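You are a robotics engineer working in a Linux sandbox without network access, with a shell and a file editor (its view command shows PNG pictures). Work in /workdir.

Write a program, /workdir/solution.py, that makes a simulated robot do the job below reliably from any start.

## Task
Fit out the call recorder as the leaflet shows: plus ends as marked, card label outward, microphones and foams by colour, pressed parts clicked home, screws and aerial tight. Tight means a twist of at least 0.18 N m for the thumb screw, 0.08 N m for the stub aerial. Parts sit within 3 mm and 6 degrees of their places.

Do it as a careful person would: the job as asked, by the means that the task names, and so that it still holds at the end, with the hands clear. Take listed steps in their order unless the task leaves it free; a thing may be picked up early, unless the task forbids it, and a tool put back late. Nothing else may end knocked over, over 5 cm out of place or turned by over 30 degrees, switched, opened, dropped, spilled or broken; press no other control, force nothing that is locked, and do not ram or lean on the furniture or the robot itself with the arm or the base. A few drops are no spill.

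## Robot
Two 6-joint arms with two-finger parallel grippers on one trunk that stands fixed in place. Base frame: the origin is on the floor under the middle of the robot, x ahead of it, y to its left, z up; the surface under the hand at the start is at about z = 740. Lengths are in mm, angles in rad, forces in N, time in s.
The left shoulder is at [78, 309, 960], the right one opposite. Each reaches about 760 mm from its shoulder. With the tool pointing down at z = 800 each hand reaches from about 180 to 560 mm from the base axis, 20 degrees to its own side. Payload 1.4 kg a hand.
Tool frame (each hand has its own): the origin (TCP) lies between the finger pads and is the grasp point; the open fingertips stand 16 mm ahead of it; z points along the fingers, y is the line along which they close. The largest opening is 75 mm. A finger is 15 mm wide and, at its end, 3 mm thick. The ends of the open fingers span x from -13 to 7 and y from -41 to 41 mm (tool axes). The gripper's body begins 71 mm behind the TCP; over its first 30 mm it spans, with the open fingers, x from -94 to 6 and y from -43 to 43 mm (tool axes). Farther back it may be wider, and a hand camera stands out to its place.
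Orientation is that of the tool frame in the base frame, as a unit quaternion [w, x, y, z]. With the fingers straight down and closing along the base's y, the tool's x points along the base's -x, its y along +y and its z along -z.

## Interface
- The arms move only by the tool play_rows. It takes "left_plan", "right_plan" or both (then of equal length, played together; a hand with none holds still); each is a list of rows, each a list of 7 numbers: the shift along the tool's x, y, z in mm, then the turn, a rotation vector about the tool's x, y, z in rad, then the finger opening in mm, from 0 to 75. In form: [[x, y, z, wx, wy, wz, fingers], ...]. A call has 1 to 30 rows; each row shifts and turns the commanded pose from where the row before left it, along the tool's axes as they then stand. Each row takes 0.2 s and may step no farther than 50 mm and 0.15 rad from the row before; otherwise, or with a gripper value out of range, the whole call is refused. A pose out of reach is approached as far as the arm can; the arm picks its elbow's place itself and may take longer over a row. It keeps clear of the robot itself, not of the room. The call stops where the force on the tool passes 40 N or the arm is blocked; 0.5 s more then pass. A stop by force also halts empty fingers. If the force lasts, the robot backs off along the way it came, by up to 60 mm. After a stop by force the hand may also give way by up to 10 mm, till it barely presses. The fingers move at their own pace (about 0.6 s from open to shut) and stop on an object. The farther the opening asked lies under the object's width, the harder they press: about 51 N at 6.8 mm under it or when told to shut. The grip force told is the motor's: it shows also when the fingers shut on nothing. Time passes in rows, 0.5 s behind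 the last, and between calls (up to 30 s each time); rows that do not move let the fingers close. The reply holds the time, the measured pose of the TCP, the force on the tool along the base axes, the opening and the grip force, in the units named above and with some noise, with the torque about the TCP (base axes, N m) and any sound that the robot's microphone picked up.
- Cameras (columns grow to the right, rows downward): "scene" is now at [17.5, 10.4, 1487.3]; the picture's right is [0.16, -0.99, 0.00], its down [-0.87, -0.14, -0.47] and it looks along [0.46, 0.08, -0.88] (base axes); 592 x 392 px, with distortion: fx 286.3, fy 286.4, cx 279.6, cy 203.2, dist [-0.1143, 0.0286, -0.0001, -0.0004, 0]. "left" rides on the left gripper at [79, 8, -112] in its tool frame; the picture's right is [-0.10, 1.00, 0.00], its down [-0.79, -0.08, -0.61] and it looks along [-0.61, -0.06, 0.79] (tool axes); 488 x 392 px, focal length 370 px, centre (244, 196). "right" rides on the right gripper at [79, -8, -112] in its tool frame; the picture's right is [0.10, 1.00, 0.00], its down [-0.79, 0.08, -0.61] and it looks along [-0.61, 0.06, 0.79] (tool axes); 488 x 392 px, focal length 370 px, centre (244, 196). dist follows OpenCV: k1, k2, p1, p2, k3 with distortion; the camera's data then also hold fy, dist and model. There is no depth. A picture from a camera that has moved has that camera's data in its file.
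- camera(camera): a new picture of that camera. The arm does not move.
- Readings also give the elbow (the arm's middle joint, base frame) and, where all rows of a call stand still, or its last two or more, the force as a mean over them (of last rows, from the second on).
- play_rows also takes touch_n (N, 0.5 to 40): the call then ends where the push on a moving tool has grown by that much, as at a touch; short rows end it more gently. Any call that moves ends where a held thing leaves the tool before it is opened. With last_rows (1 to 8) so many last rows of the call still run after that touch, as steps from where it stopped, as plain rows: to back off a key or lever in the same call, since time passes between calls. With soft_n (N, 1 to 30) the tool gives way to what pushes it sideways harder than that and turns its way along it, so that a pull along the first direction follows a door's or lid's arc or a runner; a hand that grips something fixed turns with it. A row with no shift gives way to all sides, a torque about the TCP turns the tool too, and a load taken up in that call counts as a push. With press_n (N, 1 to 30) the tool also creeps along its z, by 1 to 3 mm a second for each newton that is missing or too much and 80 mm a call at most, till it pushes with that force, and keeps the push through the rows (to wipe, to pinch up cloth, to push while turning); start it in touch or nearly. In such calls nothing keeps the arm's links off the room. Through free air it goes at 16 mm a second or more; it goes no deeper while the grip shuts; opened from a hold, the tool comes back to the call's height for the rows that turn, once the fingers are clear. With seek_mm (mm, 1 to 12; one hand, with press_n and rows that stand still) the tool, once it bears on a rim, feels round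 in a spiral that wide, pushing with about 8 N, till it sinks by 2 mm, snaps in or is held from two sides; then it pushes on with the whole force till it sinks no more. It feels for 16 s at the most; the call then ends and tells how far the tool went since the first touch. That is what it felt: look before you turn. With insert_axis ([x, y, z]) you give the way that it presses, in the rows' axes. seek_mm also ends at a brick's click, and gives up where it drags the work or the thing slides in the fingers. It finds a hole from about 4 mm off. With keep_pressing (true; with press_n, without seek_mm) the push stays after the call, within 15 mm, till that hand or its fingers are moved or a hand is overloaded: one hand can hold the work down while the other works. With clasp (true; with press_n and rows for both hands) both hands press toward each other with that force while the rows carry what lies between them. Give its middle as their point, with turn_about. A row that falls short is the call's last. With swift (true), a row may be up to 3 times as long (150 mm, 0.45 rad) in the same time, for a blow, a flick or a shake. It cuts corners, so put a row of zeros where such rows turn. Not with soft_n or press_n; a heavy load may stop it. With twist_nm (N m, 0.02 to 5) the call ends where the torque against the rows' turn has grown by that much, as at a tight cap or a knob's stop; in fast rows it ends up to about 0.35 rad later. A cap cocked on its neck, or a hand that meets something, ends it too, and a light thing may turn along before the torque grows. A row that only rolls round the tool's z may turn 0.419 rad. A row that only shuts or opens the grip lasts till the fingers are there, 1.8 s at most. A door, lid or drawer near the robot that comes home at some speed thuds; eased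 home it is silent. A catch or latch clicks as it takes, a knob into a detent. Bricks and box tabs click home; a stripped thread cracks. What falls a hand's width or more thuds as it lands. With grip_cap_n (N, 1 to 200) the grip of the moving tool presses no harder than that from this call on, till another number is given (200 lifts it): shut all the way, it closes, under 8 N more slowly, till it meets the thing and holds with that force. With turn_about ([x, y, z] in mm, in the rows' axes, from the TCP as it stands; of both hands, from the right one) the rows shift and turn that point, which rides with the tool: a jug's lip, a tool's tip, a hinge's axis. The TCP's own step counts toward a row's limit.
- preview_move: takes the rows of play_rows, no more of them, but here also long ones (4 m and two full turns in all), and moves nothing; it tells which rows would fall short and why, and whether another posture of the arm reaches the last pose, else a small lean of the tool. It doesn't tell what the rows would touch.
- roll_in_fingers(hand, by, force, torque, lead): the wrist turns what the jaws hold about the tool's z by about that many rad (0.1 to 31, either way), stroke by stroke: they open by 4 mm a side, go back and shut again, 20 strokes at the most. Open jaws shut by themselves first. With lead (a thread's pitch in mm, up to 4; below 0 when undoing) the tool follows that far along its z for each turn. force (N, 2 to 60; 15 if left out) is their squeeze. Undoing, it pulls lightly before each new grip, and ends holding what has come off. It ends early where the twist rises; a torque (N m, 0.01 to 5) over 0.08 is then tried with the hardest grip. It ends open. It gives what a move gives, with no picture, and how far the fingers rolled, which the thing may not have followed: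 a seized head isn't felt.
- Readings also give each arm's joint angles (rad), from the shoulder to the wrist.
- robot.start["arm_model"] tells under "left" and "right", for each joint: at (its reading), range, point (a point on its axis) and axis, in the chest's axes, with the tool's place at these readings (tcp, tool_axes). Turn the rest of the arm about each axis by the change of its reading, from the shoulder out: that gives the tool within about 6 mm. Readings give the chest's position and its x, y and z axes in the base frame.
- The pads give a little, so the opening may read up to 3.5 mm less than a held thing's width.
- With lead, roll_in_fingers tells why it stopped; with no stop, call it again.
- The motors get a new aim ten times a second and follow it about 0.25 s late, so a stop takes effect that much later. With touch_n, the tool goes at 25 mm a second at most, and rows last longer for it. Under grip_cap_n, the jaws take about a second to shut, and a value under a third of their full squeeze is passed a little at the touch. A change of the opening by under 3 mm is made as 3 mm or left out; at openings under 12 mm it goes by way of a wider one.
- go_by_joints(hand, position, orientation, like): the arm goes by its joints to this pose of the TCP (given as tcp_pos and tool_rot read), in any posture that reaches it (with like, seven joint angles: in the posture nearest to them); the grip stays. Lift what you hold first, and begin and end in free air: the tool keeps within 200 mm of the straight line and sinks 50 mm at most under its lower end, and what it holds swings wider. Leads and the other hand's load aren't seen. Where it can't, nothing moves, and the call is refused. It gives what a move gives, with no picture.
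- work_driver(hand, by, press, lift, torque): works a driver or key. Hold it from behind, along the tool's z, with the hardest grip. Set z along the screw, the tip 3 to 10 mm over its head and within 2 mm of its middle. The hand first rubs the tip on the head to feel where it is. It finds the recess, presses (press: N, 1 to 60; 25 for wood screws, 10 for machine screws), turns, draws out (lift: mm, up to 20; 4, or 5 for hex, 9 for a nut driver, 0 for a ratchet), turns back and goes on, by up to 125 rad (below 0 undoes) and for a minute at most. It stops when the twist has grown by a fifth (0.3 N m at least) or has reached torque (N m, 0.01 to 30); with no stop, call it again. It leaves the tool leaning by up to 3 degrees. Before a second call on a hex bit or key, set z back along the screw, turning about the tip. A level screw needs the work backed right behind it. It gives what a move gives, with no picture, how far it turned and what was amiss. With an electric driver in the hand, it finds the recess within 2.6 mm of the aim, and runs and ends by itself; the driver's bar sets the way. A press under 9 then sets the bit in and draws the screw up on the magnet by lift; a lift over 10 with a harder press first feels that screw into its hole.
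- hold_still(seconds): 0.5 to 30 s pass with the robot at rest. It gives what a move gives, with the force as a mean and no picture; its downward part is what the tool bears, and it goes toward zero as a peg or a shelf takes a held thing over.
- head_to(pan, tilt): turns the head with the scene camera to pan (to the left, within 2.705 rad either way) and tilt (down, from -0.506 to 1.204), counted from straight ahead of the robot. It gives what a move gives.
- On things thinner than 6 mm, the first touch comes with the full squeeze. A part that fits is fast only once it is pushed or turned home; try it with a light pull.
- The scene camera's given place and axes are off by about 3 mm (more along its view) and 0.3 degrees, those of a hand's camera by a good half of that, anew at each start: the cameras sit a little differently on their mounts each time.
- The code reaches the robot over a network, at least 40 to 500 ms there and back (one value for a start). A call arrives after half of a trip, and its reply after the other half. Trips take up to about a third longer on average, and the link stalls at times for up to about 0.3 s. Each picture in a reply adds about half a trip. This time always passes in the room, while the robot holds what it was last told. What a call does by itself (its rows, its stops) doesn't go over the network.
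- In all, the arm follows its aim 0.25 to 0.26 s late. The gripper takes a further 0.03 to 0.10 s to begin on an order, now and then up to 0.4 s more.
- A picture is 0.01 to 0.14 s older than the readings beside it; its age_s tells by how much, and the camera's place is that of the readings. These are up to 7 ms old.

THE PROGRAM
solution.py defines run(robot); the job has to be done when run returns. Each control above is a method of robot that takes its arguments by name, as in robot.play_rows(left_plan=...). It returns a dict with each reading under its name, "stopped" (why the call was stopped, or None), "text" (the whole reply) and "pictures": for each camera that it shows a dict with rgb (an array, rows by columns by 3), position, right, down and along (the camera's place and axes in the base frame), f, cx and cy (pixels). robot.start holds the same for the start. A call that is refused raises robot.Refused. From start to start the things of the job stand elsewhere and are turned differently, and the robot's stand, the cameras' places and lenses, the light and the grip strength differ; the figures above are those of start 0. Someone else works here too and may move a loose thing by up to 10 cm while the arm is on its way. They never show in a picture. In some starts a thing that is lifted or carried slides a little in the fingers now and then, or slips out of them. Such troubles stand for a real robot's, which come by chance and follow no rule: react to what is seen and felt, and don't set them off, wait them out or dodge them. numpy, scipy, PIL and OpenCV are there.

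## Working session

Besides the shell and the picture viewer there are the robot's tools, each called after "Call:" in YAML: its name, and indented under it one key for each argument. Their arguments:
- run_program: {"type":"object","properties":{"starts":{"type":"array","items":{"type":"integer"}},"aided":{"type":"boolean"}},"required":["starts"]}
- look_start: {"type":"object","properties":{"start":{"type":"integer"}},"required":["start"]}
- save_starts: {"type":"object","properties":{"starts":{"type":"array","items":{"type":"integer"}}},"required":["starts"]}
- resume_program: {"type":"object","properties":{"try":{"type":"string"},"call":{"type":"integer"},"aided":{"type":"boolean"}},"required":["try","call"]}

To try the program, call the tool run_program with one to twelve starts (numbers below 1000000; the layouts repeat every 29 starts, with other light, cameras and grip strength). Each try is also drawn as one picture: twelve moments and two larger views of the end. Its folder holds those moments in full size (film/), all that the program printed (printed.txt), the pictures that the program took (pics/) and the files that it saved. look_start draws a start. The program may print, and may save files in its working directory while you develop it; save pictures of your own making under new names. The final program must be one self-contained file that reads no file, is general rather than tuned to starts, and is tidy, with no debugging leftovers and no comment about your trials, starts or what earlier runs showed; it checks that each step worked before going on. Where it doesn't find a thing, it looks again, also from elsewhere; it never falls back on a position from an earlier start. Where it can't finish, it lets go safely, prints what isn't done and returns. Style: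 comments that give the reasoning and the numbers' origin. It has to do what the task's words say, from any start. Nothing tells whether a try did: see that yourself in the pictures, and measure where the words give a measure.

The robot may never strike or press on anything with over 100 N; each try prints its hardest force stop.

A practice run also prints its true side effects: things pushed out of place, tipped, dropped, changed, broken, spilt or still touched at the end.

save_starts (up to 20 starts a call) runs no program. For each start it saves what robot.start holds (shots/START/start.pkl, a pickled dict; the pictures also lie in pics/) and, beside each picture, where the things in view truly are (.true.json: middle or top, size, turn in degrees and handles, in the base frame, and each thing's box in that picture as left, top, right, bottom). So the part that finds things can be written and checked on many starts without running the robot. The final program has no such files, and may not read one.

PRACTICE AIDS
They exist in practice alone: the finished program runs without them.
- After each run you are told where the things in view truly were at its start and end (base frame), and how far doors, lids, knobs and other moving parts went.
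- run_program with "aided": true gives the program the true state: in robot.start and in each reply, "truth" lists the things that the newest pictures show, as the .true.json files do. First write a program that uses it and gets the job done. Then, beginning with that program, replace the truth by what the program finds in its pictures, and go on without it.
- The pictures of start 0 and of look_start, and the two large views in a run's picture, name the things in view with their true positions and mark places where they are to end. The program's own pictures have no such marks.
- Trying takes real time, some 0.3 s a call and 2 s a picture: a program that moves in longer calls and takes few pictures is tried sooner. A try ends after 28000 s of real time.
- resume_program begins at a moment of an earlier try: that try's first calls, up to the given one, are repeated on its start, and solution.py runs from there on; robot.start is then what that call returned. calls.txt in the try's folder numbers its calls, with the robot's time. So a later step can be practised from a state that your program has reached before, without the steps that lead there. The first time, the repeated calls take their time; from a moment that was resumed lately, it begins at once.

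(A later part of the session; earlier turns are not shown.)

```bash
cd /workdir && cat dev/p6_plan.py dev/p7_hands.py
```

```text
from p5_world import *

# ---------------------------------------------------------------- planning
# The trunk's platform and the head's mast, as the head's camera shows them.
TRUNK = [slab((-200, 170), (-420, 420), (0, 895)), drum(70, (895, 1500))]
HOVER = 45.0        # a hand comes and goes straight down and up over this height


class Grip:
    """The tool's pose on a thing, the thing's width there, and what speaks against it."""

    def __init__(self, pose, width, cost=0.0, fits=True):
        self.pose, self.width, self.cost = pose, width, cost
        self.fits = fits        # whether the thing can be fitted in this grip, or only moved
        # A thing that points at the hand's camera hides its own tip.
        self.cost += 6 * max(abs(unit(MOUNT["left"][:3, 3] * (1, 0, 1)) @ inv(pose)[:3, 2]) - 0.85, 0)


def grips(point, width, slants, depths=(7,), cost=0.0, across=(0,), fits=True):
    """Grips that close along y (turned by `across` about z) on a point, which then lies
    `depth` ahead of the TCP. The tool comes down -z, slanted about the closing line."""
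    return [Grip(shift(point) @ turn(a * Z) @ turn(-np.radians(s) * Y) @ DOWN @ shift(1, 0, -d), width,
                 cost + 0.06 * (d - depths[0]), fits) for a in across for s in slants for d in depths]


def both(*degrees):
    return sorted({s * d for d in degrees for s in (-1, 1)})


STEEP, ANY = both(0, 15, 30, 40), both(0, 15, 30, 45, 55, 65, 75, 90, 110, 130)
FLIPS = (0, np.pi)
GRIPS = {
    CELL: grips((0, 0, 24), 25.4, both(90, 75, 105, 60, 120, 50, 130), (9, 12))
    + grips((0, 0, 38), 25.4, both(0, 25, 40), fits=False) + grips((0, 0, 10), 25.4, both(180, 155, 140), fits=False)
    + [Grip(shift(0, 0, 24) @ turn(s * HALF * X) @ DOWN @ shift(1, 0, -9), 49, 1.0, False) for s in (-1, 1)],
    CARD: grips((0, 0, 25), 2, STEEP, (10,), across=FLIPS),
    DRIER: grips((0, 0, 22), 18.7, STEEP, (9,)) + grips((0, 0, 18), 18.7, both(45, 50), (11,))
    + grips((0, 0, 15), 18.7, both(65, 90, 115, 135), (11,), fits=False),
    SCREW: grips((0, 0, 39), 25.5, ANY, (8, 12)),
    AERIAL: grips((0, 0, 12), 20.8, ANY, (9, 12)),
    LID: grips((0, 0, 33), 14, STEEP, (10,), across=FLIPS) + grips((0, 0, 33), 70, STEEP, (10,), 1.0, (HALF, -HALF)),
    CASE: [g for x in (-35, 35) for g in grips((x, 58.5, 28), 45, STEEP, (8,), across=FLIPS)]
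    + [g for x in (-60, -20, 20, 60) for g in grips((x, -79.6, 20), 2.8, STEEP, (8,), 1.5, FLIPS)]
    + [g for x in (-113.6, 113.6) for y in (-55, 12) for g in grips((x, y, 20), 2.8, STEEP, (8,), 2.0, (HALF, -HALF))]}
for colour in SOCKETS:
    GRIPS[MICROPHONES[colour]] = grips((0, 0, 22), 20.2, ANY, (9, 12)) + grips((0, 0, 48), 15.6, ANY, (9, 12), 0.3)
    GRIPS[FOAMS[colour]] = grips((0, 0, 22), 31.8, ANY, (6,))


class Stance:
    """One way for an arm to be at a thing in a grip."""

    def __init__(self, arm, grip, tool, swivel, cost):
        self.arm, self.grip, self.tool, self.swivel, self.cost = arm, grip, tool, swivel, cost
        self.opening = 75
        # It comes and goes upward, as far as the fingers' plane allows.
        self.up = unit(Z - tool[:3, 1] * tool[2, 1])

    def raised(self, height):
        return shift(self.up * height) @ self.tool


def level(pose):
    """A round thing's pose, spun so that its y axis is level."""
    return pose if abs(pose[2, 2]) > 0.95 else frame(Z, pose[:3, 2], pose[:3, 3])


class Planner:
    """Chooses grips and ways that the arms can manage without touching anything."""

    def __init__(self, world):
        self.world = world

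    def obstacles(self, but=(), arm=None, extra=()):
        """All that stands still; with `arm`, the other arm too."""
        solids = [(b.pose @ pose, half, is_round) for b in self.world.known(but)
                  if not any(b.rides(a) for a in self.world.arms) for pose, half, is_round in b.kind.solids]
        other = arm and self.world.other(arm)
        return Obstacles([*solids, *TRUNK, *extra], other and other.balls(other.q, self.riders(other)))

    def riders(self, arm):
        """The balls of a hand and of what it holds."""
        return np.vstack([hand_balls(max(arm.width, arm.grip))]
                         + [moved(b.local, b.kind.balls) for b in self.world.things if b.parent is arm])

    def stances(self, arm, body, pose, grip, obstacles, placing=False, swivels=(0,)):
        """The ways to hold a body at `pose` in this grip, best first. A lying
        thing swivels into line as the fingers close on it."""
        kind, out = body.kind, []
        count = kind.turns or 24
        pose = pose if kind.turns else level(pose)
        own = Obstacles([(pose @ p, half, is_round) for p, half, is_round in kind.solids])
        pivot = apply(pose @ grip.pose, (-1, 0, 9))
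        for swivel in swivels:
            there = about(pivot, np.r_[0, 0, 0, 0, 0, swivel]) @ pose
            if swivel and obstacles.clearance(moved(there, kind.balls) + (0, 0, 6, 0), table=False) < 0.5:
                continue
            for k in range(count):
                tool = there @ turn(2 * np.pi * k / count * Z) @ grip.pose
                if tool[2, 2] > -0.4 or abs(tool[2, 1]) > 0.55:
                    continue
                stance = Stance(arm, grip, tool, swivel, grip.cost + 3 * abs(swivel) + 3 * abs(tool[2, 1]))
                low, high = arm.solve(tool), arm.solve(stance.raised(HOVER))
                if low is None or high is None or own.clearance(moved(tool, PALM), table=False) < 4:
                    continue
                costs = []
                for spare in 30 * abs(swivel) + np.array([20, 13, 7]):
                    opening = min(grip.width + spare, 75)
                    room = self.room(arm, stance, low, opening, obstacles)
                    if room > 1.0:
                        costs.append((4 / room + 8 / (opening - grip.width), opening))
                    if room > 5:
                        break
                if costs:
                    cost, stance.opening = min(costs)
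                    stance.cost += cost + 0.12 / min(slack(low), slack(high), 0.5) + (2.5 if placing else 1) * (1 + tool[2, 2])
                    out.append(stance)
        return sorted(out, key=lambda s: s.cost)

    def room(self, arm, stance, q, opening, obstacles):
        """The least gap round a hand on its way to a stance, 8 mm at most. The
        body and the links, whose shapes are rougher, need 4 mm more."""
        hand = hand_balls(opening)
        hand[-len(PALM):, 3] += 4
        room = min(obstacles.clearance(moved(stance.tool, hand), far=8), 8)
        if room > 1:
            balls = [moved(stance.raised(h), hand) for h in (8, 20, HOVER)] + [arm.balls(q, hand[:0])]
            room = min(room, obstacles.clearance(np.vstack(balls), far=8))
        return room

    def takes(self, body, pose=None, arms=None):
        """For each arm and grip, the best stance to take a body from where it lies."""
        pose = body.pose if pose is None else pose
        obstacles, best = self.obstacles([body]), {}
        lying = not body.kind.turns and abs(pose[2, 2]) < 0.5
        for swivels in ((0,), (-0.25, 0.25), (-0.5, 0.5))[:3 if lying else 1]:
            for arm in arms or self.world.arms:
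                for grip in GRIPS[body.kind]:
                    if (arm, grip) not in best:
                        for stance in self.stances(arm, body, pose, grip, obstacles, swivels=swivels)[:1]:
                            best[arm, grip] = stance
        return best

    def route(self, arm, goal, room):
        """Joint angles to `goal` that keep `room` mm from everything; None if there is no way."""
        start, obstacles, hand = arm.q, self.obstacles(arm=arm), self.riders(arm)

        def gap_at(q):
            return obstacles.clearance(arm.balls(q, hand), far=room + 1)

        def lifted(q, height, draw):
            T = arm.frames(q)[-1]
            inward = unit((arm.foot[:3, 3] - T[:3, 3]) * (1, 1, 0))
            up = arm.solve(shift(Z * height + inward * draw) @ T, 0.03) if height else q
            return np.clip(q - (0, height / 450, 0, 0, 0, 0), LOW + 0.05, HIGH - 0.05) if up is None else up

        # Near its ends the way may be as tight as the ends are.
        ends = [(q, min(gap_at(q) - 1.5, room)) for q in (start, goal)]
        for a, b, draw in ((0, 0, 0), (50, 0, 0), (0, 50, 0), (50, 50, 0), (110, 110, 0), (110, 110, 70), (190, 190, 70)):
            corners = [start, lifted(start, a, draw), lifted(goal, b, draw), goal]
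            path = []
            for p, q in zip(corners, corners[1:]):
                n = int(np.ceil(np.abs((q - p) * (1.3, 1.3, 1.3, 1, 1, 0.5)).max() / 0.05))
                path += [p + (q - p) * (k + 1) / n for k in range(n)]
            if all(gap_at(q) >= min(least + 60 * norm(q - end) for end, least in ends + [(q, room)]) for q in path):
                return path[::-2][::-1] or [goal]
        return None
from p6_plan import *

# ---------------------------------------------------------------- handling


class Trouble(Exception):
    """A step did not come off; the robot looks again and tries anew."""


class Hands:
    """Looking for things, taking them and putting them down."""

    def __init__(self, robot):
        self.robot = robot
        self.world = World(robot)
        self.planner = Planner(self.world)
        self.glances = []       # (point, direction) of the looks taken so far
        self.grips = {}         # the grip in which each arm last took something
        for arm in self.world.arms:
            arm.resync()

    # ------------------------------------------------------------ moving
    def park(self, arm):
        """Out to the side, where the head's camera sees past the arm; a full hand stays over the table."""
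        place = (300, 500 * arm.side, 920) if self.world.held(arm) else (130, 560 * arm.side, 1010)
        q = angles(inv(arm.stand) @ shift(place) @ turn(arm.side * np.arctan2(abs(place[1]) - 300, place[0] - 60) * Z) @ DOWN)
        if np.abs(arm.q - q)[:3].max() > 0.1:
            self.travel(arm, q, rest=0)

    def go(self, arm, path, rest=2, **options):
        if path is None:
            raise Trouble("there is no way for the arm")
        if not arm.follow(path, rest, **options):
            raise Trouble(arm.reply["stopped"])

    def travel(self, arm, goal, rest=2):
        """Goes through free air. One arm works at a time."""
        if goal is None:
            raise Trouble("it is out of reach")
        self.go(arm, self.planner.route(arm, goal, 25.0) or self.planner.route(arm, goal, 10.0), rest)
        if rest > 1 and np.abs(arm.q - goal).max() > 0.05:
            log("astray", arm.q - goal)
            if not self.world.held(arm):
                arm.resync()
            self.go(arm, [goal], rest)

    def glide(self, arm, T, step=10.0, rest=2):
        self.go(arm, arm.line(T, step), rest)

    def recover(self):
        """After any trouble: notes what has fallen, and raises the hands clear."""
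        for arm in self.world.arms:
            arm.take(self.robot.hold_still(seconds=0.5))
            body = self.world.held(arm)
            if body and not self.gripping(arm, body, self.grips[arm]):
                self.world.lose(body)
                body = None
            arm.load = body.kind.weight if body else 0.0
            if not body and arm.reply[arm.name + "_grip_force"] > 1:
                arm.set_grip(min(arm.width + 10, 75), grip_cap_n=200)
            rise = TABLE + 130 - arm.pose[2, 3]
            if rise > 0:
                up = Stance(arm, None, arm.pose, 0, 0).raised(min(rise, 60))
                arm.follow(arm.line(up, 8) or [arm.q - (0, 0.1, 0, 0, 0, 0)])

    # ----------------------------------------------------------- looking
    def survey(self):
        """Searches the whole table with the head's camera for the things that are missing."""
        world = self.world
        for arm in world.arms:
            self.park(arm)
        self.robot.head_to(pan=0.0, tilt=HEAD_TILT)
        view = world.look(world.head)
        for body in world.known([world.leaflet]):
            if body.kind.big:
                world.sight(view, body, enough=0.4)
        world.search(view, [b for b in world.things if not b.known and b is not world.card])
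        log("survey", view)
        if world.card.unseen is None and world.board.known:
            # The card is too small for this camera, but its holder is at one end of the board.
            clues = Clues(view, world.items(), 1)
            maps, near = clues.maps(CARD), np.c_[square(5) * 3, np.zeros(25)]
            world.board.local = max((world.board.pose @ turn(a * Z) for a in FLIPS), key=lambda T: clues.weigh(
                CARD, maps, T, apply(T @ HOLDER, CARD.middle) + near)[0].max())
            world.card.put(world.board.pose @ HOLDER, np.r_[1, 1, 0.5, 0.02, 0.02, 0.02], world.board)
        for body in world.things:
            if body.unseen is None:
                body.unseen = np.ones(len(world.spots), bool)

    def inspect(self, point):
        """Looks at a point from 340 mm with a hand's camera, from a new side each time."""
        world, options = self.world, []
        for arm in [a for a in world.arms if world.held(a)] or world.arms:
            ray = arm.mount[:3, :3] @ unit((0, -0.18, 1))       # the fingers hide the picture's lower half
            radial = turn(np.arctan2(*(point - arm.foot[:3, 3])[1::-1]) * Z)
            obstacles, hand = self.planner.obstacles(), self.planner.riders(arm)
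            for tilt in (-0.35, 0, 0.3, 0.6):
                for spin in (0, -0.9, 0.9, -1.7, 1.7):
                    R = radial @ turn(-tilt * Y) @ turn(spin * Z) @ DOWN
                    way = apply(R, ray)
                    q = arm.solve(shift(point - apply(R, arm.mount[:3, 3]) - 340 * way) @ R, 0.15)
                    if q is not None and obstacles.clearance(arm.balls(q, hand), far=41) > 40:
                        stale = sum(max(0.7 - norm(way - w), 0) for p, w in self.glances if norm(p - point) < 60)
                        options.append((2 * way[2] + 2 * stale + 0.15 * norm(q - arm.q), len(options), arm, q, way))
        if not options:
            raise Trouble("there is no place to look from")
        _, _, arm, q, way = min(options)
        self.glances.append((point, way))
        self.park(world.other(arm))
        if not world.held(arm):
            arm.grip = 75
        self.travel(arm, q)
        view = world.look(arm)
        world.review(view)
        log("inspect", arm.name, point, "doubt:", [b.name for b in world.things if not b.sure], view)

    def locate(self):
        """Makes sure of all things: first where each is thought to be, then where
        it was last, then by the head's camera, and at last all over the table."""
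        world, looks, surveys = self.world, {}, 0
        while True:
            doubtful = [b for b in world.things if not b.sure and b is not world.leaflet]
            body = next((b for b in doubtful if b.known), None) or next((b for b in doubtful if b.unseen.any()), None)
            if body is None:
                return
            looks[body] = looks.get(body, 0) + 1
            if body.known and looks[body] % 4 == 0:
                world.lose(body)
            elif body.known or (looks[body] == 1 and norm(body.centre) > 100):
                self.inspect(np.r_[body.centre[:2], np.clip(body.centre[2], TABLE, TABLE + 50)])
            elif surveys < 2:
                surveys += 1
                self.survey()
            else:
                left = np.flatnonzero(body.unseen)
                k = left[np.linalg.norm(world.spots[left] - body.centre, axis=1).argmin()]
                body.unseen[k] = False
                self.inspect(world.spots[k])

    def look(self, arm, *bodies, slid=4.0):
        """Takes a picture, and measures the large things and `bodies` in it. A body that
        should show well and doesn't is in doubt. Returns which of them were found."""
        world = self.world
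        view = world.look(arm)
        shares, found = world.shares(view), {}
        for body in world.known([world.leaflet]):
            if body in bodies:
                found[body] = world.sight(view, body, slid if shares[body] > 0.1 and not body.fitted else 0)
                body.sure &= bool(found[body] or body.fitted or body.parent is arm or shares[body] < 0.3)
            elif body.kind.big and shares[body] > 0.05:
                world.sight(view, body, enough=0.45)
        log("look", arm.name, [(b.name, round(found.get(b, -1), 2), round(shares.get(b, -1), 2)) for b in bodies], view)
        return [bool(found.get(b)) for b in bodies]

    # ------------------------------------------------------------ taking
    def follow_up(self, body, stance):
        """The stance like this one, now that the body's pose is known better."""
        swivels = (0, -0.25, 0.25, -0.5, 0.5) if stance.swivel else (0,)
        stances = self.planner.stances(stance.arm, body, body.pose, stance.grip, self.planner.obstacles([body]), swivels=swivels)
        if not stances:
            raise Trouble("there is no room for the hand")
        return min(stances, key=lambda s: s.cost + 4 * norm(gap(s.tool, stance.tool)[3:]))

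    def approach(self, body, stance):
        """Brings the open fingers round a body, looking twice on the way."""
        arm, tip = stance.arm, np.array([0, 0, 12.0])
        self.park(self.world.other(arm))
        arm.grip = 75
        self.travel(arm, arm.solve(stance.raised(HOVER)))
        self.look(arm, body)
        if not body.sure:
            raise Trouble(f"the {body.name} is not where it was")
        stance = self.follow_up(body, stance)
        arm.grip = stance.opening
        if norm(gap(arm.pose, stance.raised(HOVER)) * (1, 1, 1, 60, 60, 60)) > 12:
            self.travel(arm, arm.solve(stance.raised(HOVER)), rest=1)
        self.glide(arm, stance.raised(24))
        self.look(arm, body)
        body.sure = True
        stance = self.follow_up(body, stance)
        for height, step, tries in ((13, 5, 3), (0, 4, 2)):
            self.glide(arm, stance.raised(height), step)
            arm.trim(tip, lambda: np.r_[(apply(stance.raised(height), tip) - apply(arm.pose, tip))[:2], 0], (1.3, 1), tries)
        high = (arm.pose - stance.tool)[2, 3]
        if high > 1.5:
            arm.dip(tip, high - 0.5)
        log("at grip", gap(stance.tool, arm.pose))
        return stance

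    def gripping(self, arm, body, grip):
        if body.kind in FOAMS.values():
            return arm.reply[arm.name + "_grip_force"] > 1.5
        return grip.width - 5 < arm.width < grip.width + 3 and arm.width > 0.4 and arm.reply[arm.name + "_grip_force"] > 5

    def take(self, body, stance):
        stance = self.approach(body, stance)
        arm = stance.arm
        # A foam is only dented a little, so that its bore stays open.
        arm.set_grip(stance.grip.width - 7 if body.kind in FOAMS.values() else 0, grip_cap_n=200)
        log("shut", arm.width, arm.reply[arm.name + "_grip_force"])
        if not self.gripping(arm, body, stance.grip):
            body.sure = False
            raise Trouble(f"the fingers shut to {arm.width:.1f} mm on the {body.name}")
        local = inv(arm.pose) @ body.pose
        if not body.kind.big:
            # The pads have turned and centred it between them.
            due = inv(stance.grip.pose)
            axis = due[:3, 2] if abs(due[1, 2]) > 0.9 else local[:3, 2] * (1, 0, 1)
            pivot = apply(stance.grip.pose, (-1, 0, 9)) * Z
            local = frame(due[:3, 0], axis, apply(local, pivot) * (1, 0, 1)) @ shift(-pivot)
        body.put(arm.pose @ local, self.world.freedom(body, True) * (1.5, 10, 1, 3, 1.5, 1.5), arm)
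        self.grips[arm] = stance.grip
        return stance

    def lift(self, stance):
        arm = stance.arm
        body = self.world.held(arm)
        arm.load, arm.load_at = body.kind.weight, apply(body.local, body.kind.middle)
        self.glide(arm, stance.raised(HOVER), 6, 1)
        log("lifted", gap(stance.raised(HOVER), arm.pose))

    def placing(self, arm, goals):
        """The best stance to put the held body at one of the goals, as it now lies in the hand."""
        body = self.world.held(arm)
        grip, obstacles = Grip(inv(body.local), self.grips[arm].width), self.planner.obstacles([body])
        stances = [s for goal in goals for s in self.planner.stances(arm, body, goal, grip, obstacles, placing=True)]
        return min(stances, key=lambda s: s.cost, default=None)

    def let_go(self, arm, opening, parent=None):
        """Opens, draws back and looks how the body has come to rest."""
        body = self.world.held(arm)
        if arm.load:
            arm.load = 0.0
            self.go(arm, [arm.q])
        pose = body.pose
        arm.set_grip(opening)
        body.put(pose, np.zeros(6), parent)
        self.world.belief.loosen(body.slot, self.world.freedom(body) * 2 + (0, 0, 1.5, 0.01, 0.01, 0))
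        self.draw_back(arm, body)

    def draw_back(self, arm, body):
        stance = Stance(arm, None, arm.pose, 0, 0)
        for height in (HOVER, 25):
            path = arm.line(stance.raised(height), 7)
            if path:
                break
        self.go(arm, path, 0)
        arm.grip = 75
        self.go(arm, path[-1:], 3)
        body.sure = self.look(arm, *[b for b in (body.parent, body) if b])[-1]

    def set_down(self, arm, goal):
        """Puts the held body on the table."""
        body, stance = self.world.held(arm), self.placing(arm, [goal])
        if stance is None:
            raise Trouble(f"the {body.name} can't be put there")
        there = stance.tool @ body.local
        self.travel(arm, arm.solve(stance.raised(HOVER)))
        self.look(arm, body)
        stance.tool = there @ inv(body.local)
        self.glide(arm, stance.raised(10), 8, 1)
        self.glide(arm, stance.raised(-1), 3)
        log("down", gap(stance.tool, arm.pose), arm.reply[arm.name + "_force"])
        high = (arm.pose - stance.tool)[2, 3]
        if high > 1.5:
            arm.dip(body.local[:3, 3], high)
        self.let_go(arm, stance.opening)
```

```bash
cd /workdir && cat dev/p8_job.py
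```

```text
from p7_hands import *

# --------------------------------------------------------------------- job


class Place:
    """Where a part goes on its host. It first meets the host `entry` mm over that
    place, and comes to rest at most `loose` mm over it till it is pressed or turned."""

    def __init__(self, name, parts, host, local, entry, loose, push=0.0, clicks=False, torque=0.0):
        self.name, self.parts, self.host, self.local = name, parts, host, local
        self.entry, self.loose, self.push, self.clicks, self.torque = entry, loose, push, clicks, torque
        self.kind, self.part = parts[0].kind, None      # part: the one that is fitted here
        self.lead = self.kind.middle if self.kind is CELL else np.zeros(3)      # the point that is aimed
        self.misses = 0

    @property
    def pose(self):
        return self.host.pose @ self.local

    def goals(self):
        """Both ends of the drier are alike."""
        flips = (0, np.pi) if self.kind is DRIER else (0,)
        return [self.pose @ about(self.kind.middle, np.r_[0, 0, 0, a, 0, 0]) for a in flips]

    def miss(self, part):
        """How far a part is from here sideways and upward, and by what angle."""
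        way = part.centre - apply(self.pose, self.kind.middle)
        turned = [norm(gap(goal @ turn(2 * np.pi * k / self.kind.turns * Z), part.pose)[3:]) for goal in self.goals()
                  for k in range(self.kind.turns)] or [np.arccos(min(goal[:3, 2] @ part.pose[:3, 2], 1)) for goal in self.goals()]
        return norm(way[:2]), way[2], min(turned)

    def holds(self, part):
        """Whether a part rests in the mouth of this place."""
        aside, high, angle = self.miss(part)
        if self.kind.big:
            return aside < 2.5 and high < self.loose + 2 and angle < 0.04
        return aside < 3 + 20 * angle and -4 < high < self.loose + 3 and angle < 0.25


class Job(Hands):
    """Fits out the recorder."""

    def __init__(self, robot):
        super().__init__(robot)
        w = self.world
        # In the leaflet's order. 25 N is the most that a push fit takes.
        self.places = [Place("cell", w.cells, w.case, shift(*xy, 22) @ turn(HALF * Y) @ shift(-CELL.middle), 16, 8, 30, True)
                       for xy in CRADLES]
        self.places += [Place("card", [w.card], w.case, shift(*SLOT, FLOOR), 14, 2, 30, True),
                        Place("drier", [w.drier], w.case, shift(*RING, FLOOR), 9, 1, 8),
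                        Place("lid", [w.lid], w.case, shift(0, BOSSES[0][1], RIM - 6), 7, 3, 30)]
        self.places += [Place("thumb screw", w.screws, w.lid, shift(x, 0, 0), 23, 6, torque=0.18) for x, _ in BOSSES]
        self.places += [Place("aerial", [w.aerial], w.case, shift(*STUD, DECK), 9, 3.5, torque=0.08)]
        self.places += [Place(c + " microphone", [w.microphones[c]], w.case, shift(*xy, DECK - 12), 12, 5, 30, True)
                        for c, xy in SOCKETS.items()]
        self.places += [Place(c + " foam", [w.foams[c]], w.case, shift(*xy, 60), 33, 20, 10) for c, xy in SOCKETS.items()]

    # ---------------------------------------------------------- planning
    def puts(self, part, goals, keys):
        """Of the (arm, grip) in `keys`, those that can put a part at a goal, with their costs."""
        obstacles, out = self.planner.obstacles([part]), {}
        for arm, grip in keys:
            costs = [s.cost for goal in goals for s in self.planner.stances(arm, part, goal, grip, obstacles, placing=True)]
            if costs:
                out[arm, grip] = min(costs)
        return out

    def direct(self, part, place, takes):
        """(cost, stance) of the best way to take a part and fit it in one go, or None."""
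        puts = self.puts(part, place.goals(), [key for key in takes if key[1].fits])
        return min(((takes[key].cost + cost, takes[key]) for key, cost in puts.items()), key=lambda t: t[0], default=None)

    def stops(self, part, avoid=()):
        """Poses on the table where a part may be laid down for a while, best first."""
        world, kind = self.world, part.kind
        obstacles = self.planner.obstacles([part], extra=avoid)
        tilt, height = kind.rests[0]
        spots = np.mgrid[260:560:30, -420:421:30, 0:1].reshape(3, -1).T + (0, 0, TABLE + height)
        reach = min(kind.size, 60)
        room = obstacles.distances(np.c_[spots, np.full(len(spots), reach)], far=60, table=False)
        room = np.minimum(room, world.inside(spots) - reach - 15)
        far = np.max([np.linalg.norm((spots - arm.foot[:3, 3])[:, :2], axis=1) for arm in world.arms], 0)
        cost = np.maximum(far - 480, 0) / 60 + 30 / np.maximum(room, 1)
        for k in np.argsort(cost):
            if room[k] > 12:
                for yaw in np.arange(0, 2 * np.pi / max(kind.turns, 1), np.pi / 4) if tilt or kind.turns else [0]:
                    pose = shift(spots[k]) @ turn(yaw * Z) @ turn(tilt * Y) @ shift(-kind.middle)
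                    balls = moved(pose, kind.balls)
                    if not kind.big or min(obstacles.clearance(balls, table=False), world.inside(balls).min()) > 15:
                        yield cost[k], pose

    def relay(self, part, takes, place=None, avoid=()):
        """Lays a part down elsewhere, if can be where it can then be taken straight to its place."""
        planner, obstacles = self.planner, self.planner.obstacles([part])
        ends = self.puts(part, place.goals(), [(a, g) for a in self.world.arms for g in GRIPS[part.kind] if g.fits]) if place else {}
        starts, options = sorted(takes, key=lambda key: takes[key].cost), []
        for k, (cost, pose) in enumerate(self.stops(part, avoid)):
            if k > 400 or sum(o[0] < 100 for o in options) > 12:
                break
            onward = min((s.cost + ends[a, g] for a, g in sorted(ends, key=ends.get)[:14]
                          for s in planner.stances(a, part, pose, g, obstacles)[:1]), default=100 * bool(place))
            if onward < 100 or len(options) < 3:
                for key in starts[:14]:
                    for put in self.puts(part, [pose], [key]).values():
                        options.append((cost + takes[key].cost + put + onward, takes[key], pose))
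                        break
                    else:
                        continue
                    break
        if not options:
            raise Trouble(f"there is nowhere to put the {part.name}")
        _, stance, pose = min(options, key=lambda o: o[0])
        log("relay", part.name, stance.arm.name, round(_, 1), pose[:3, 3], pose[:3, 2])
        self.lift(self.take(part, stance))
        self.set_down(stance.arm, pose)

    def put_aside(self, arm):
        """Lays down whatever a hand holds."""
        body = self.world.held(arm)
        for _, pose in self.stops(body):
            if self.placing(arm, [pose]):
                return self.set_down(arm, pose)
        raise Trouble(f"there is nowhere to put the {body.name}")

    # ------------------------------------------------------------ the case
    def awkwardness(self, pose):
        """What speaks against working on the case at this pose: each place has to be
        in reach of an upright hand, best of the one on whose side its part lies."""
        world, cost = self.world, 0.0
        feet = np.array([arm.foot[:2, 3] for arm in world.arms])
        for place in self.places:
            if place.part is None:
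                local = place.local if place.host is world.case else self.places[6].local @ place.local
                far = np.linalg.norm(apply(pose @ local, place.lead)[:2] - feet, axis=1)
                near = np.linalg.norm(np.mean([p.centre[:2] for p in place.parts], 0) - feet, axis=1).argmin()
                limit = 470 if place.torque else 490
                cost += max(far.min() - limit, 0) / 3 + np.clip(far[near] - limit, 0, 60) / 150
        return cost

    def place_case(self):
        """One step toward having the case within reach. Returns whether it is there."""
        world, planner, case = self.world, self.planner, self.world.case
        small = [b for b in world.known() if not b.kind.big and not b.rides(case) and b.parent is None]
        large = planner.obstacles([case] + small + [b for b in world.known() if b.rides(case)])
        corners = np.array([(x, y, 0) for x in (-115, 115) for y in (-81, 81)])
        rim = np.array([(*(a + (b - a) * t)[:2], 8, 3) for a, b in zip(corners[[0, 1, 3, 2]], corners[[1, 3, 2, 0]])
                        for t in np.arange(0, 1, 0.1)])

        def outlook(pose):
            own = Obstacles([slab((-115, 115), (-81, 81), (0, 60))])
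            blocking = [b for b in small if own.clearance(moved(inv(pose) @ b.pose, b.kind.balls), table=False) < 22]
            return self.awkwardness(pose), large.clearance(moved(pose, rim), far=70, table=False), blocking

        options = []
        for x, y, yaw in np.mgrid[310:480:20, -200:201:25, 0:6.28:np.pi / 12].reshape(3, -1).T:
            pose = shift(x, y, TABLE) @ turn(yaw * Z)
            if world.inside(apply(pose, corners)).min() > 8 and self.awkwardness(pose) < 5:
                cost, room, blocking = outlook(pose)
                if room > 14:
                    options.append((cost + 20 / room + 1.2 * len(blocking) + 1, len(options), pose, blocking))
        staying = self.awkwardness(case.pose)
        log("case: staying", staying, "best", [round(o[0], 1) for o in sorted(options)[:3]])
        if not options or staying < min(options)[0] + 0.5:
            return True
        takes, best = planner.takes(case), None
        for cost, _, pose, blocking in sorted(options)[:150]:
            if best and cost > best[0] - 1.5:
                break
            obstacles = planner.obstacles([case] + blocking)
            for (arm, grip), take in sorted(takes.items(), key=lambda t: t[1].cost)[:12]:
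                for put in planner.stances(arm, case, pose, grip, obstacles, placing=True)[:1]:
                    total = cost + 0.4 * (take.cost + put.cost)
                    if best is None or total < best[0]:
                        best = total, take, pose, blocking
        if best is None:
            raise Trouble("the case can't be moved")
        _, take, pose, blocking = best
        log("case to", pose[:2, 3], yaw_of(pose), take.arm.name, take.grip.width, take.tool[:3, 2], [b.name for b in blocking])
        if blocking:
            self.relay(blocking[0], planner.takes(blocking[0]), avoid=[(pose @ shift(0, 0, 25), np.array([125, 91, 25]), False)])
        else:
            self.lift(self.take(case, take))
            self.set_down(take.arm, pose)
        return False

    # ------------------------------------------------------------- fitting
    def seat(self, arm, place):
        """Lowers the held part into the mouth of its place. Returns the stance."""
        world, part, stance = self.world, self.world.held(arm), self.placing(arm, place.goals())
        if stance is None:
            place.misses += 3
            raise Trouble(f"the {part.name} lies badly in the hand")
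        spin = inv(place.pose) @ stance.tool @ part.local
        hosts = [world.case] + [place.host] * (place.host is not world.case)

        def tool(height):
            return shift(0, 0, height) @ place.pose @ spin @ inv(part.local)

        def way():
            return apply(place.pose @ spin, lead) - apply(part.pose, lead)

        def error():
            # The hand will sink on an arc round the shoulder, which is to pass through the mouth.
            e = way() - arm.arc(apply(part.local, lead))[0] * max(-way()[2] - place.entry + 1, 0)
            axis = 2 if part.kind is CELL else 0
            yaw = np.cross(part.pose[:3, axis], (place.pose @ spin)[:3, axis])[2] * (part.kind.turns > 0 or part.kind is CELL)
            log("  err", e[:2], round(yaw, 3), "h", round(-way()[2], 1))
            return np.r_[e[:2], yaw]

        lead = apply(inv(spin), place.lead)
        self.travel(arm, arm.solve(tool(place.entry + 30)))
        self.look(arm, *hosts, part)
        if not world.case.sure:
            raise Trouble("the case is not where it was")
        self.glide(arm, tool(place.entry + 13), 8, 0)
        self.glide(arm, tool(place.entry + 5), 3)
        self.look(arm, *hosts, part, slid=1.5)
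        log("in hand", gap(inv(self.grips[arm].pose), part.local), errs(world, [*hosts, part]))
        tip = apply(part.local, lead)
        arm.trim(tip, error, (0.5, 0.006 if part.kind.big else 0.02))
        arm.dip(tip, -way()[2] - place.entry + 2.5)
        log("dipped", -way(), arm.reply[arm.name + "_force"])
        heights = np.arange(-way()[2] - 3, place.loose - 6, -3)
        for height in heights[::-3][::-1]:
            self.glide(arm, tool(height), 3, 1)
            log("glided", round(height, 1), -way(), arm.reply[arm.name + "_force"])
            if -way()[2] > height + 6:
                break
        if -way()[2] > place.loose + 2.5:
            place.misses += 1
            raise Trouble(f"the {part.name} stuck {-way()[2]:.0f} mm over its place")
        return stance

    def press(self, arm, place):
        """Pushes the held part down, harder and harder till it clicks."""
        part = self.world.held(arm)
        tip, q = apply(part.local, place.lead), arm.q.copy()
        for force in np.linspace(0, place.push, 2 + int(place.push / 8))[1:]:
            arm.bear(tip, q, force + np.array([-5, -3, -1, 0, 0]))
            log("bear", force, place.miss(part), arm.reply[arm.name + "_force"], arm.reply["stopped"])
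            if arm.reply["stopped"] or ("snap" in arm.heard and not part.kind.big):
                break
        arm.bear(tip, q, force * np.array([0.6, 0.3, 0, 0]))
        log("eased", place.miss(part))

    def tighten(self, part, place, stance):
        """Turns a screw or the aerial clockwise, stroke by stroke, till it is tight."""
        arm, grip, tip = stance.arm, stance.grip, np.array([-1, 0, 9.0])
        obstacles = self.planner.obstacles([part])
        axis = shift(*place.pose[:2, 3], place.pose[2, 3] + np.clip(place.miss(part)[1], 0, place.loose))
        stances = sorted(self.planner.stances(arm, part, axis, grip, obstacles), key=lambda s: -arm.solve(s.tool)[5])
        runs = np.split(stances, [k + 1 for k, (a, b) in enumerate(zip(stances, stances[1:]))
                                  if norm(gap(a.tool, b.tool)[3:]) > 0.3])
        run = max(runs, key=len)
        if len(run) < 4:
            raise Trouble("there is no room to turn the hand")
        first = self.approach(part, run[0])
        span = (len(run) - 1) * np.pi / 12
        log("stroke", span, arm.q)
        axis = shift(*part.centre[:2], part.centre[2] - part.kind.middle[2])
        spin = frame(run[0].tool[:3, 0], run[0].tool[:3, 2], apply(axis, grip.pose[:3, 3] * Z) + run[0].tool[:3, 0])
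        for stroke in range(12):
            poses = [spin @ about(tip, np.r_[0, 0, 0, 0, 0, a]) for a in np.arange(0, span, 0.115)]
            path = [q for q in (arm.solve(T, 0.02) for T in poses) if q is not None]
            if stroke:
                self.go(arm, path[::-1])
                arm.trim(tip, lambda: np.r_[(apply(spin, tip) - apply(arm.pose, tip))[:2], 0], (1.0, 1), 3)
            arm.set_grip(0, grip_cap_n=self.squeeze)
            log("shut", arm.width, arm.reply[arm.name + "_grip_force"], gap(spin, arm.pose))
            arm.load, arm.load_at = -3.0, tip
            tight = False
            for k in range(0, len(path), 6):
                arm.follow(path[k:k + 6], 0)
                twist = arm.reply[arm.name + "_torque"][2]
                log(" turn", k, gap(poses[min(k + 5, len(poses) - 1)], arm.pose), arm.reply[arm.name + "_force"], arm.reply[arm.name + "_torque"], round(arm.aim[5] - arm.q[5], 3), arm.width)
                if abs(twist) > place.torque * 1.5 + 0.08:
                    tight = True
                    break
            arm.load = 0.0
            arm.follow([arm.q], 1)
            arm.set_grip(grip.width + 16, grip_cap_n=200)
            self.world.look(arm)
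            log("truth", truth_line(part))
            if tight:
                break
        self.draw_back(arm, part)
        return tight

    squeeze = 25

    def advance(self, place):
        """One step toward having a part fitted at this place."""
        world = self.world
        arm = next((a for a in world.arms if world.held(a)), None)
        if arm and (place.misses >= 3 or world.held(arm) not in place.parts):
            place.misses = 0
            return self.put_aside(arm)
        self.locate()
        parts = [p for p in place.parts if p.known and not p.fitted]
        if not parts:
            raise Trouble(f"no {place.name} is to be seen")
        part = world.held(arm) if arm else next((p for p in parts if place.holds(p)), None)
        if part and not arm:
            upright = [s for s in self.planner.takes(part).values() if s.tool[2, 2] < -0.96 and s.grip.fits]
            if not upright:
                raise Trouble(f"the hand can't stand over the {part.name}")
            stance = min(upright, key=lambda s: s.cost - 30 * s.tool[2, 2] ** 2 + 0.01 * norm((part.centre - s.arm.foot[:3, 3])[:2]))
            if place.torque:
                return self.check(part, place, self.tighten(part, place, stance))
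            stance = self.take(part, stance)
            arm, arm.heard = stance.arm, ""
        else:
            if not arm:
                takes = {p: self.planner.takes(p) for p in parts}
                plans = [(*plan, p) for p in parts for plan in [self.direct(p, place, takes[p])] if plan]
                if not plans:
                    part = max(parts, key=lambda p: len(takes[p]))
                    if not takes[part]:
                        raise Trouble(f"the {part.name} can't be taken")
                    return self.relay(part, takes[part], place)
                cost, stance, part = min(plans, key=lambda plan: plan[0])
                log("=====", place.name, part.name, stance.arm.name, round(cost, 1), stance.tool[:3, 2])
                self.lift(self.take(part, stance))
                arm = stance.arm
            arm.heard = ""
            stance = self.seat(arm, place)
            if place.torque or arm.pose[2, 2] > -0.95:
                return self.let_go(arm, stance.opening, place.host)
        arm.load = 0.0
        self.press(arm, place)
        clicked = "snap" in arm.heard
        if not clicked and place.miss(part)[1] > 3.5:
            place.misses += 1
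            raise Trouble(f"the {part.name} won't go home")
        self.let_go(arm, stance.opening, place.host)
        self.check(part, place, clicked or not place.clicks)

    def check(self, part, place, felt):
        """Counts a part as fitted if it both felt and looks so."""
        aside, high, angle = place.miss(part)
        log("check", part.name, felt, part.sure, np.array([aside, high, angle]), truth_line(part), truth_line(self.world.case))
        if felt and aside < 3 and abs(high) < 3 and angle < 0.12:
            turned = part.kind.big and part.pose[:3, 0] @ place.pose[:3, 0] < 0
            part.put(part.pose if part.kind.big else place.pose, np.repeat([0.3, 0.002], 3), place.host)
            part.sure = part.fitted = True
            place.part = part

    def persist(self, step, tries):
        """Repeats a step till it tells that it is done."""
        for _ in range(tries):
            try:
                if step():
                    return True
            except Trouble as trouble:
                print("Trying again:", trouble)
                self.recover()
        return False

    def work(self):
        self.survey()
        self.persist(lambda: self.locate() or self.place_case(), 10)
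        for place in self.places:
            if not self.persist(lambda: self.advance(place) or place.part, 8):
                print("Not done:", place.name)
        for arm in self.world.arms:
            self.park(arm)
```

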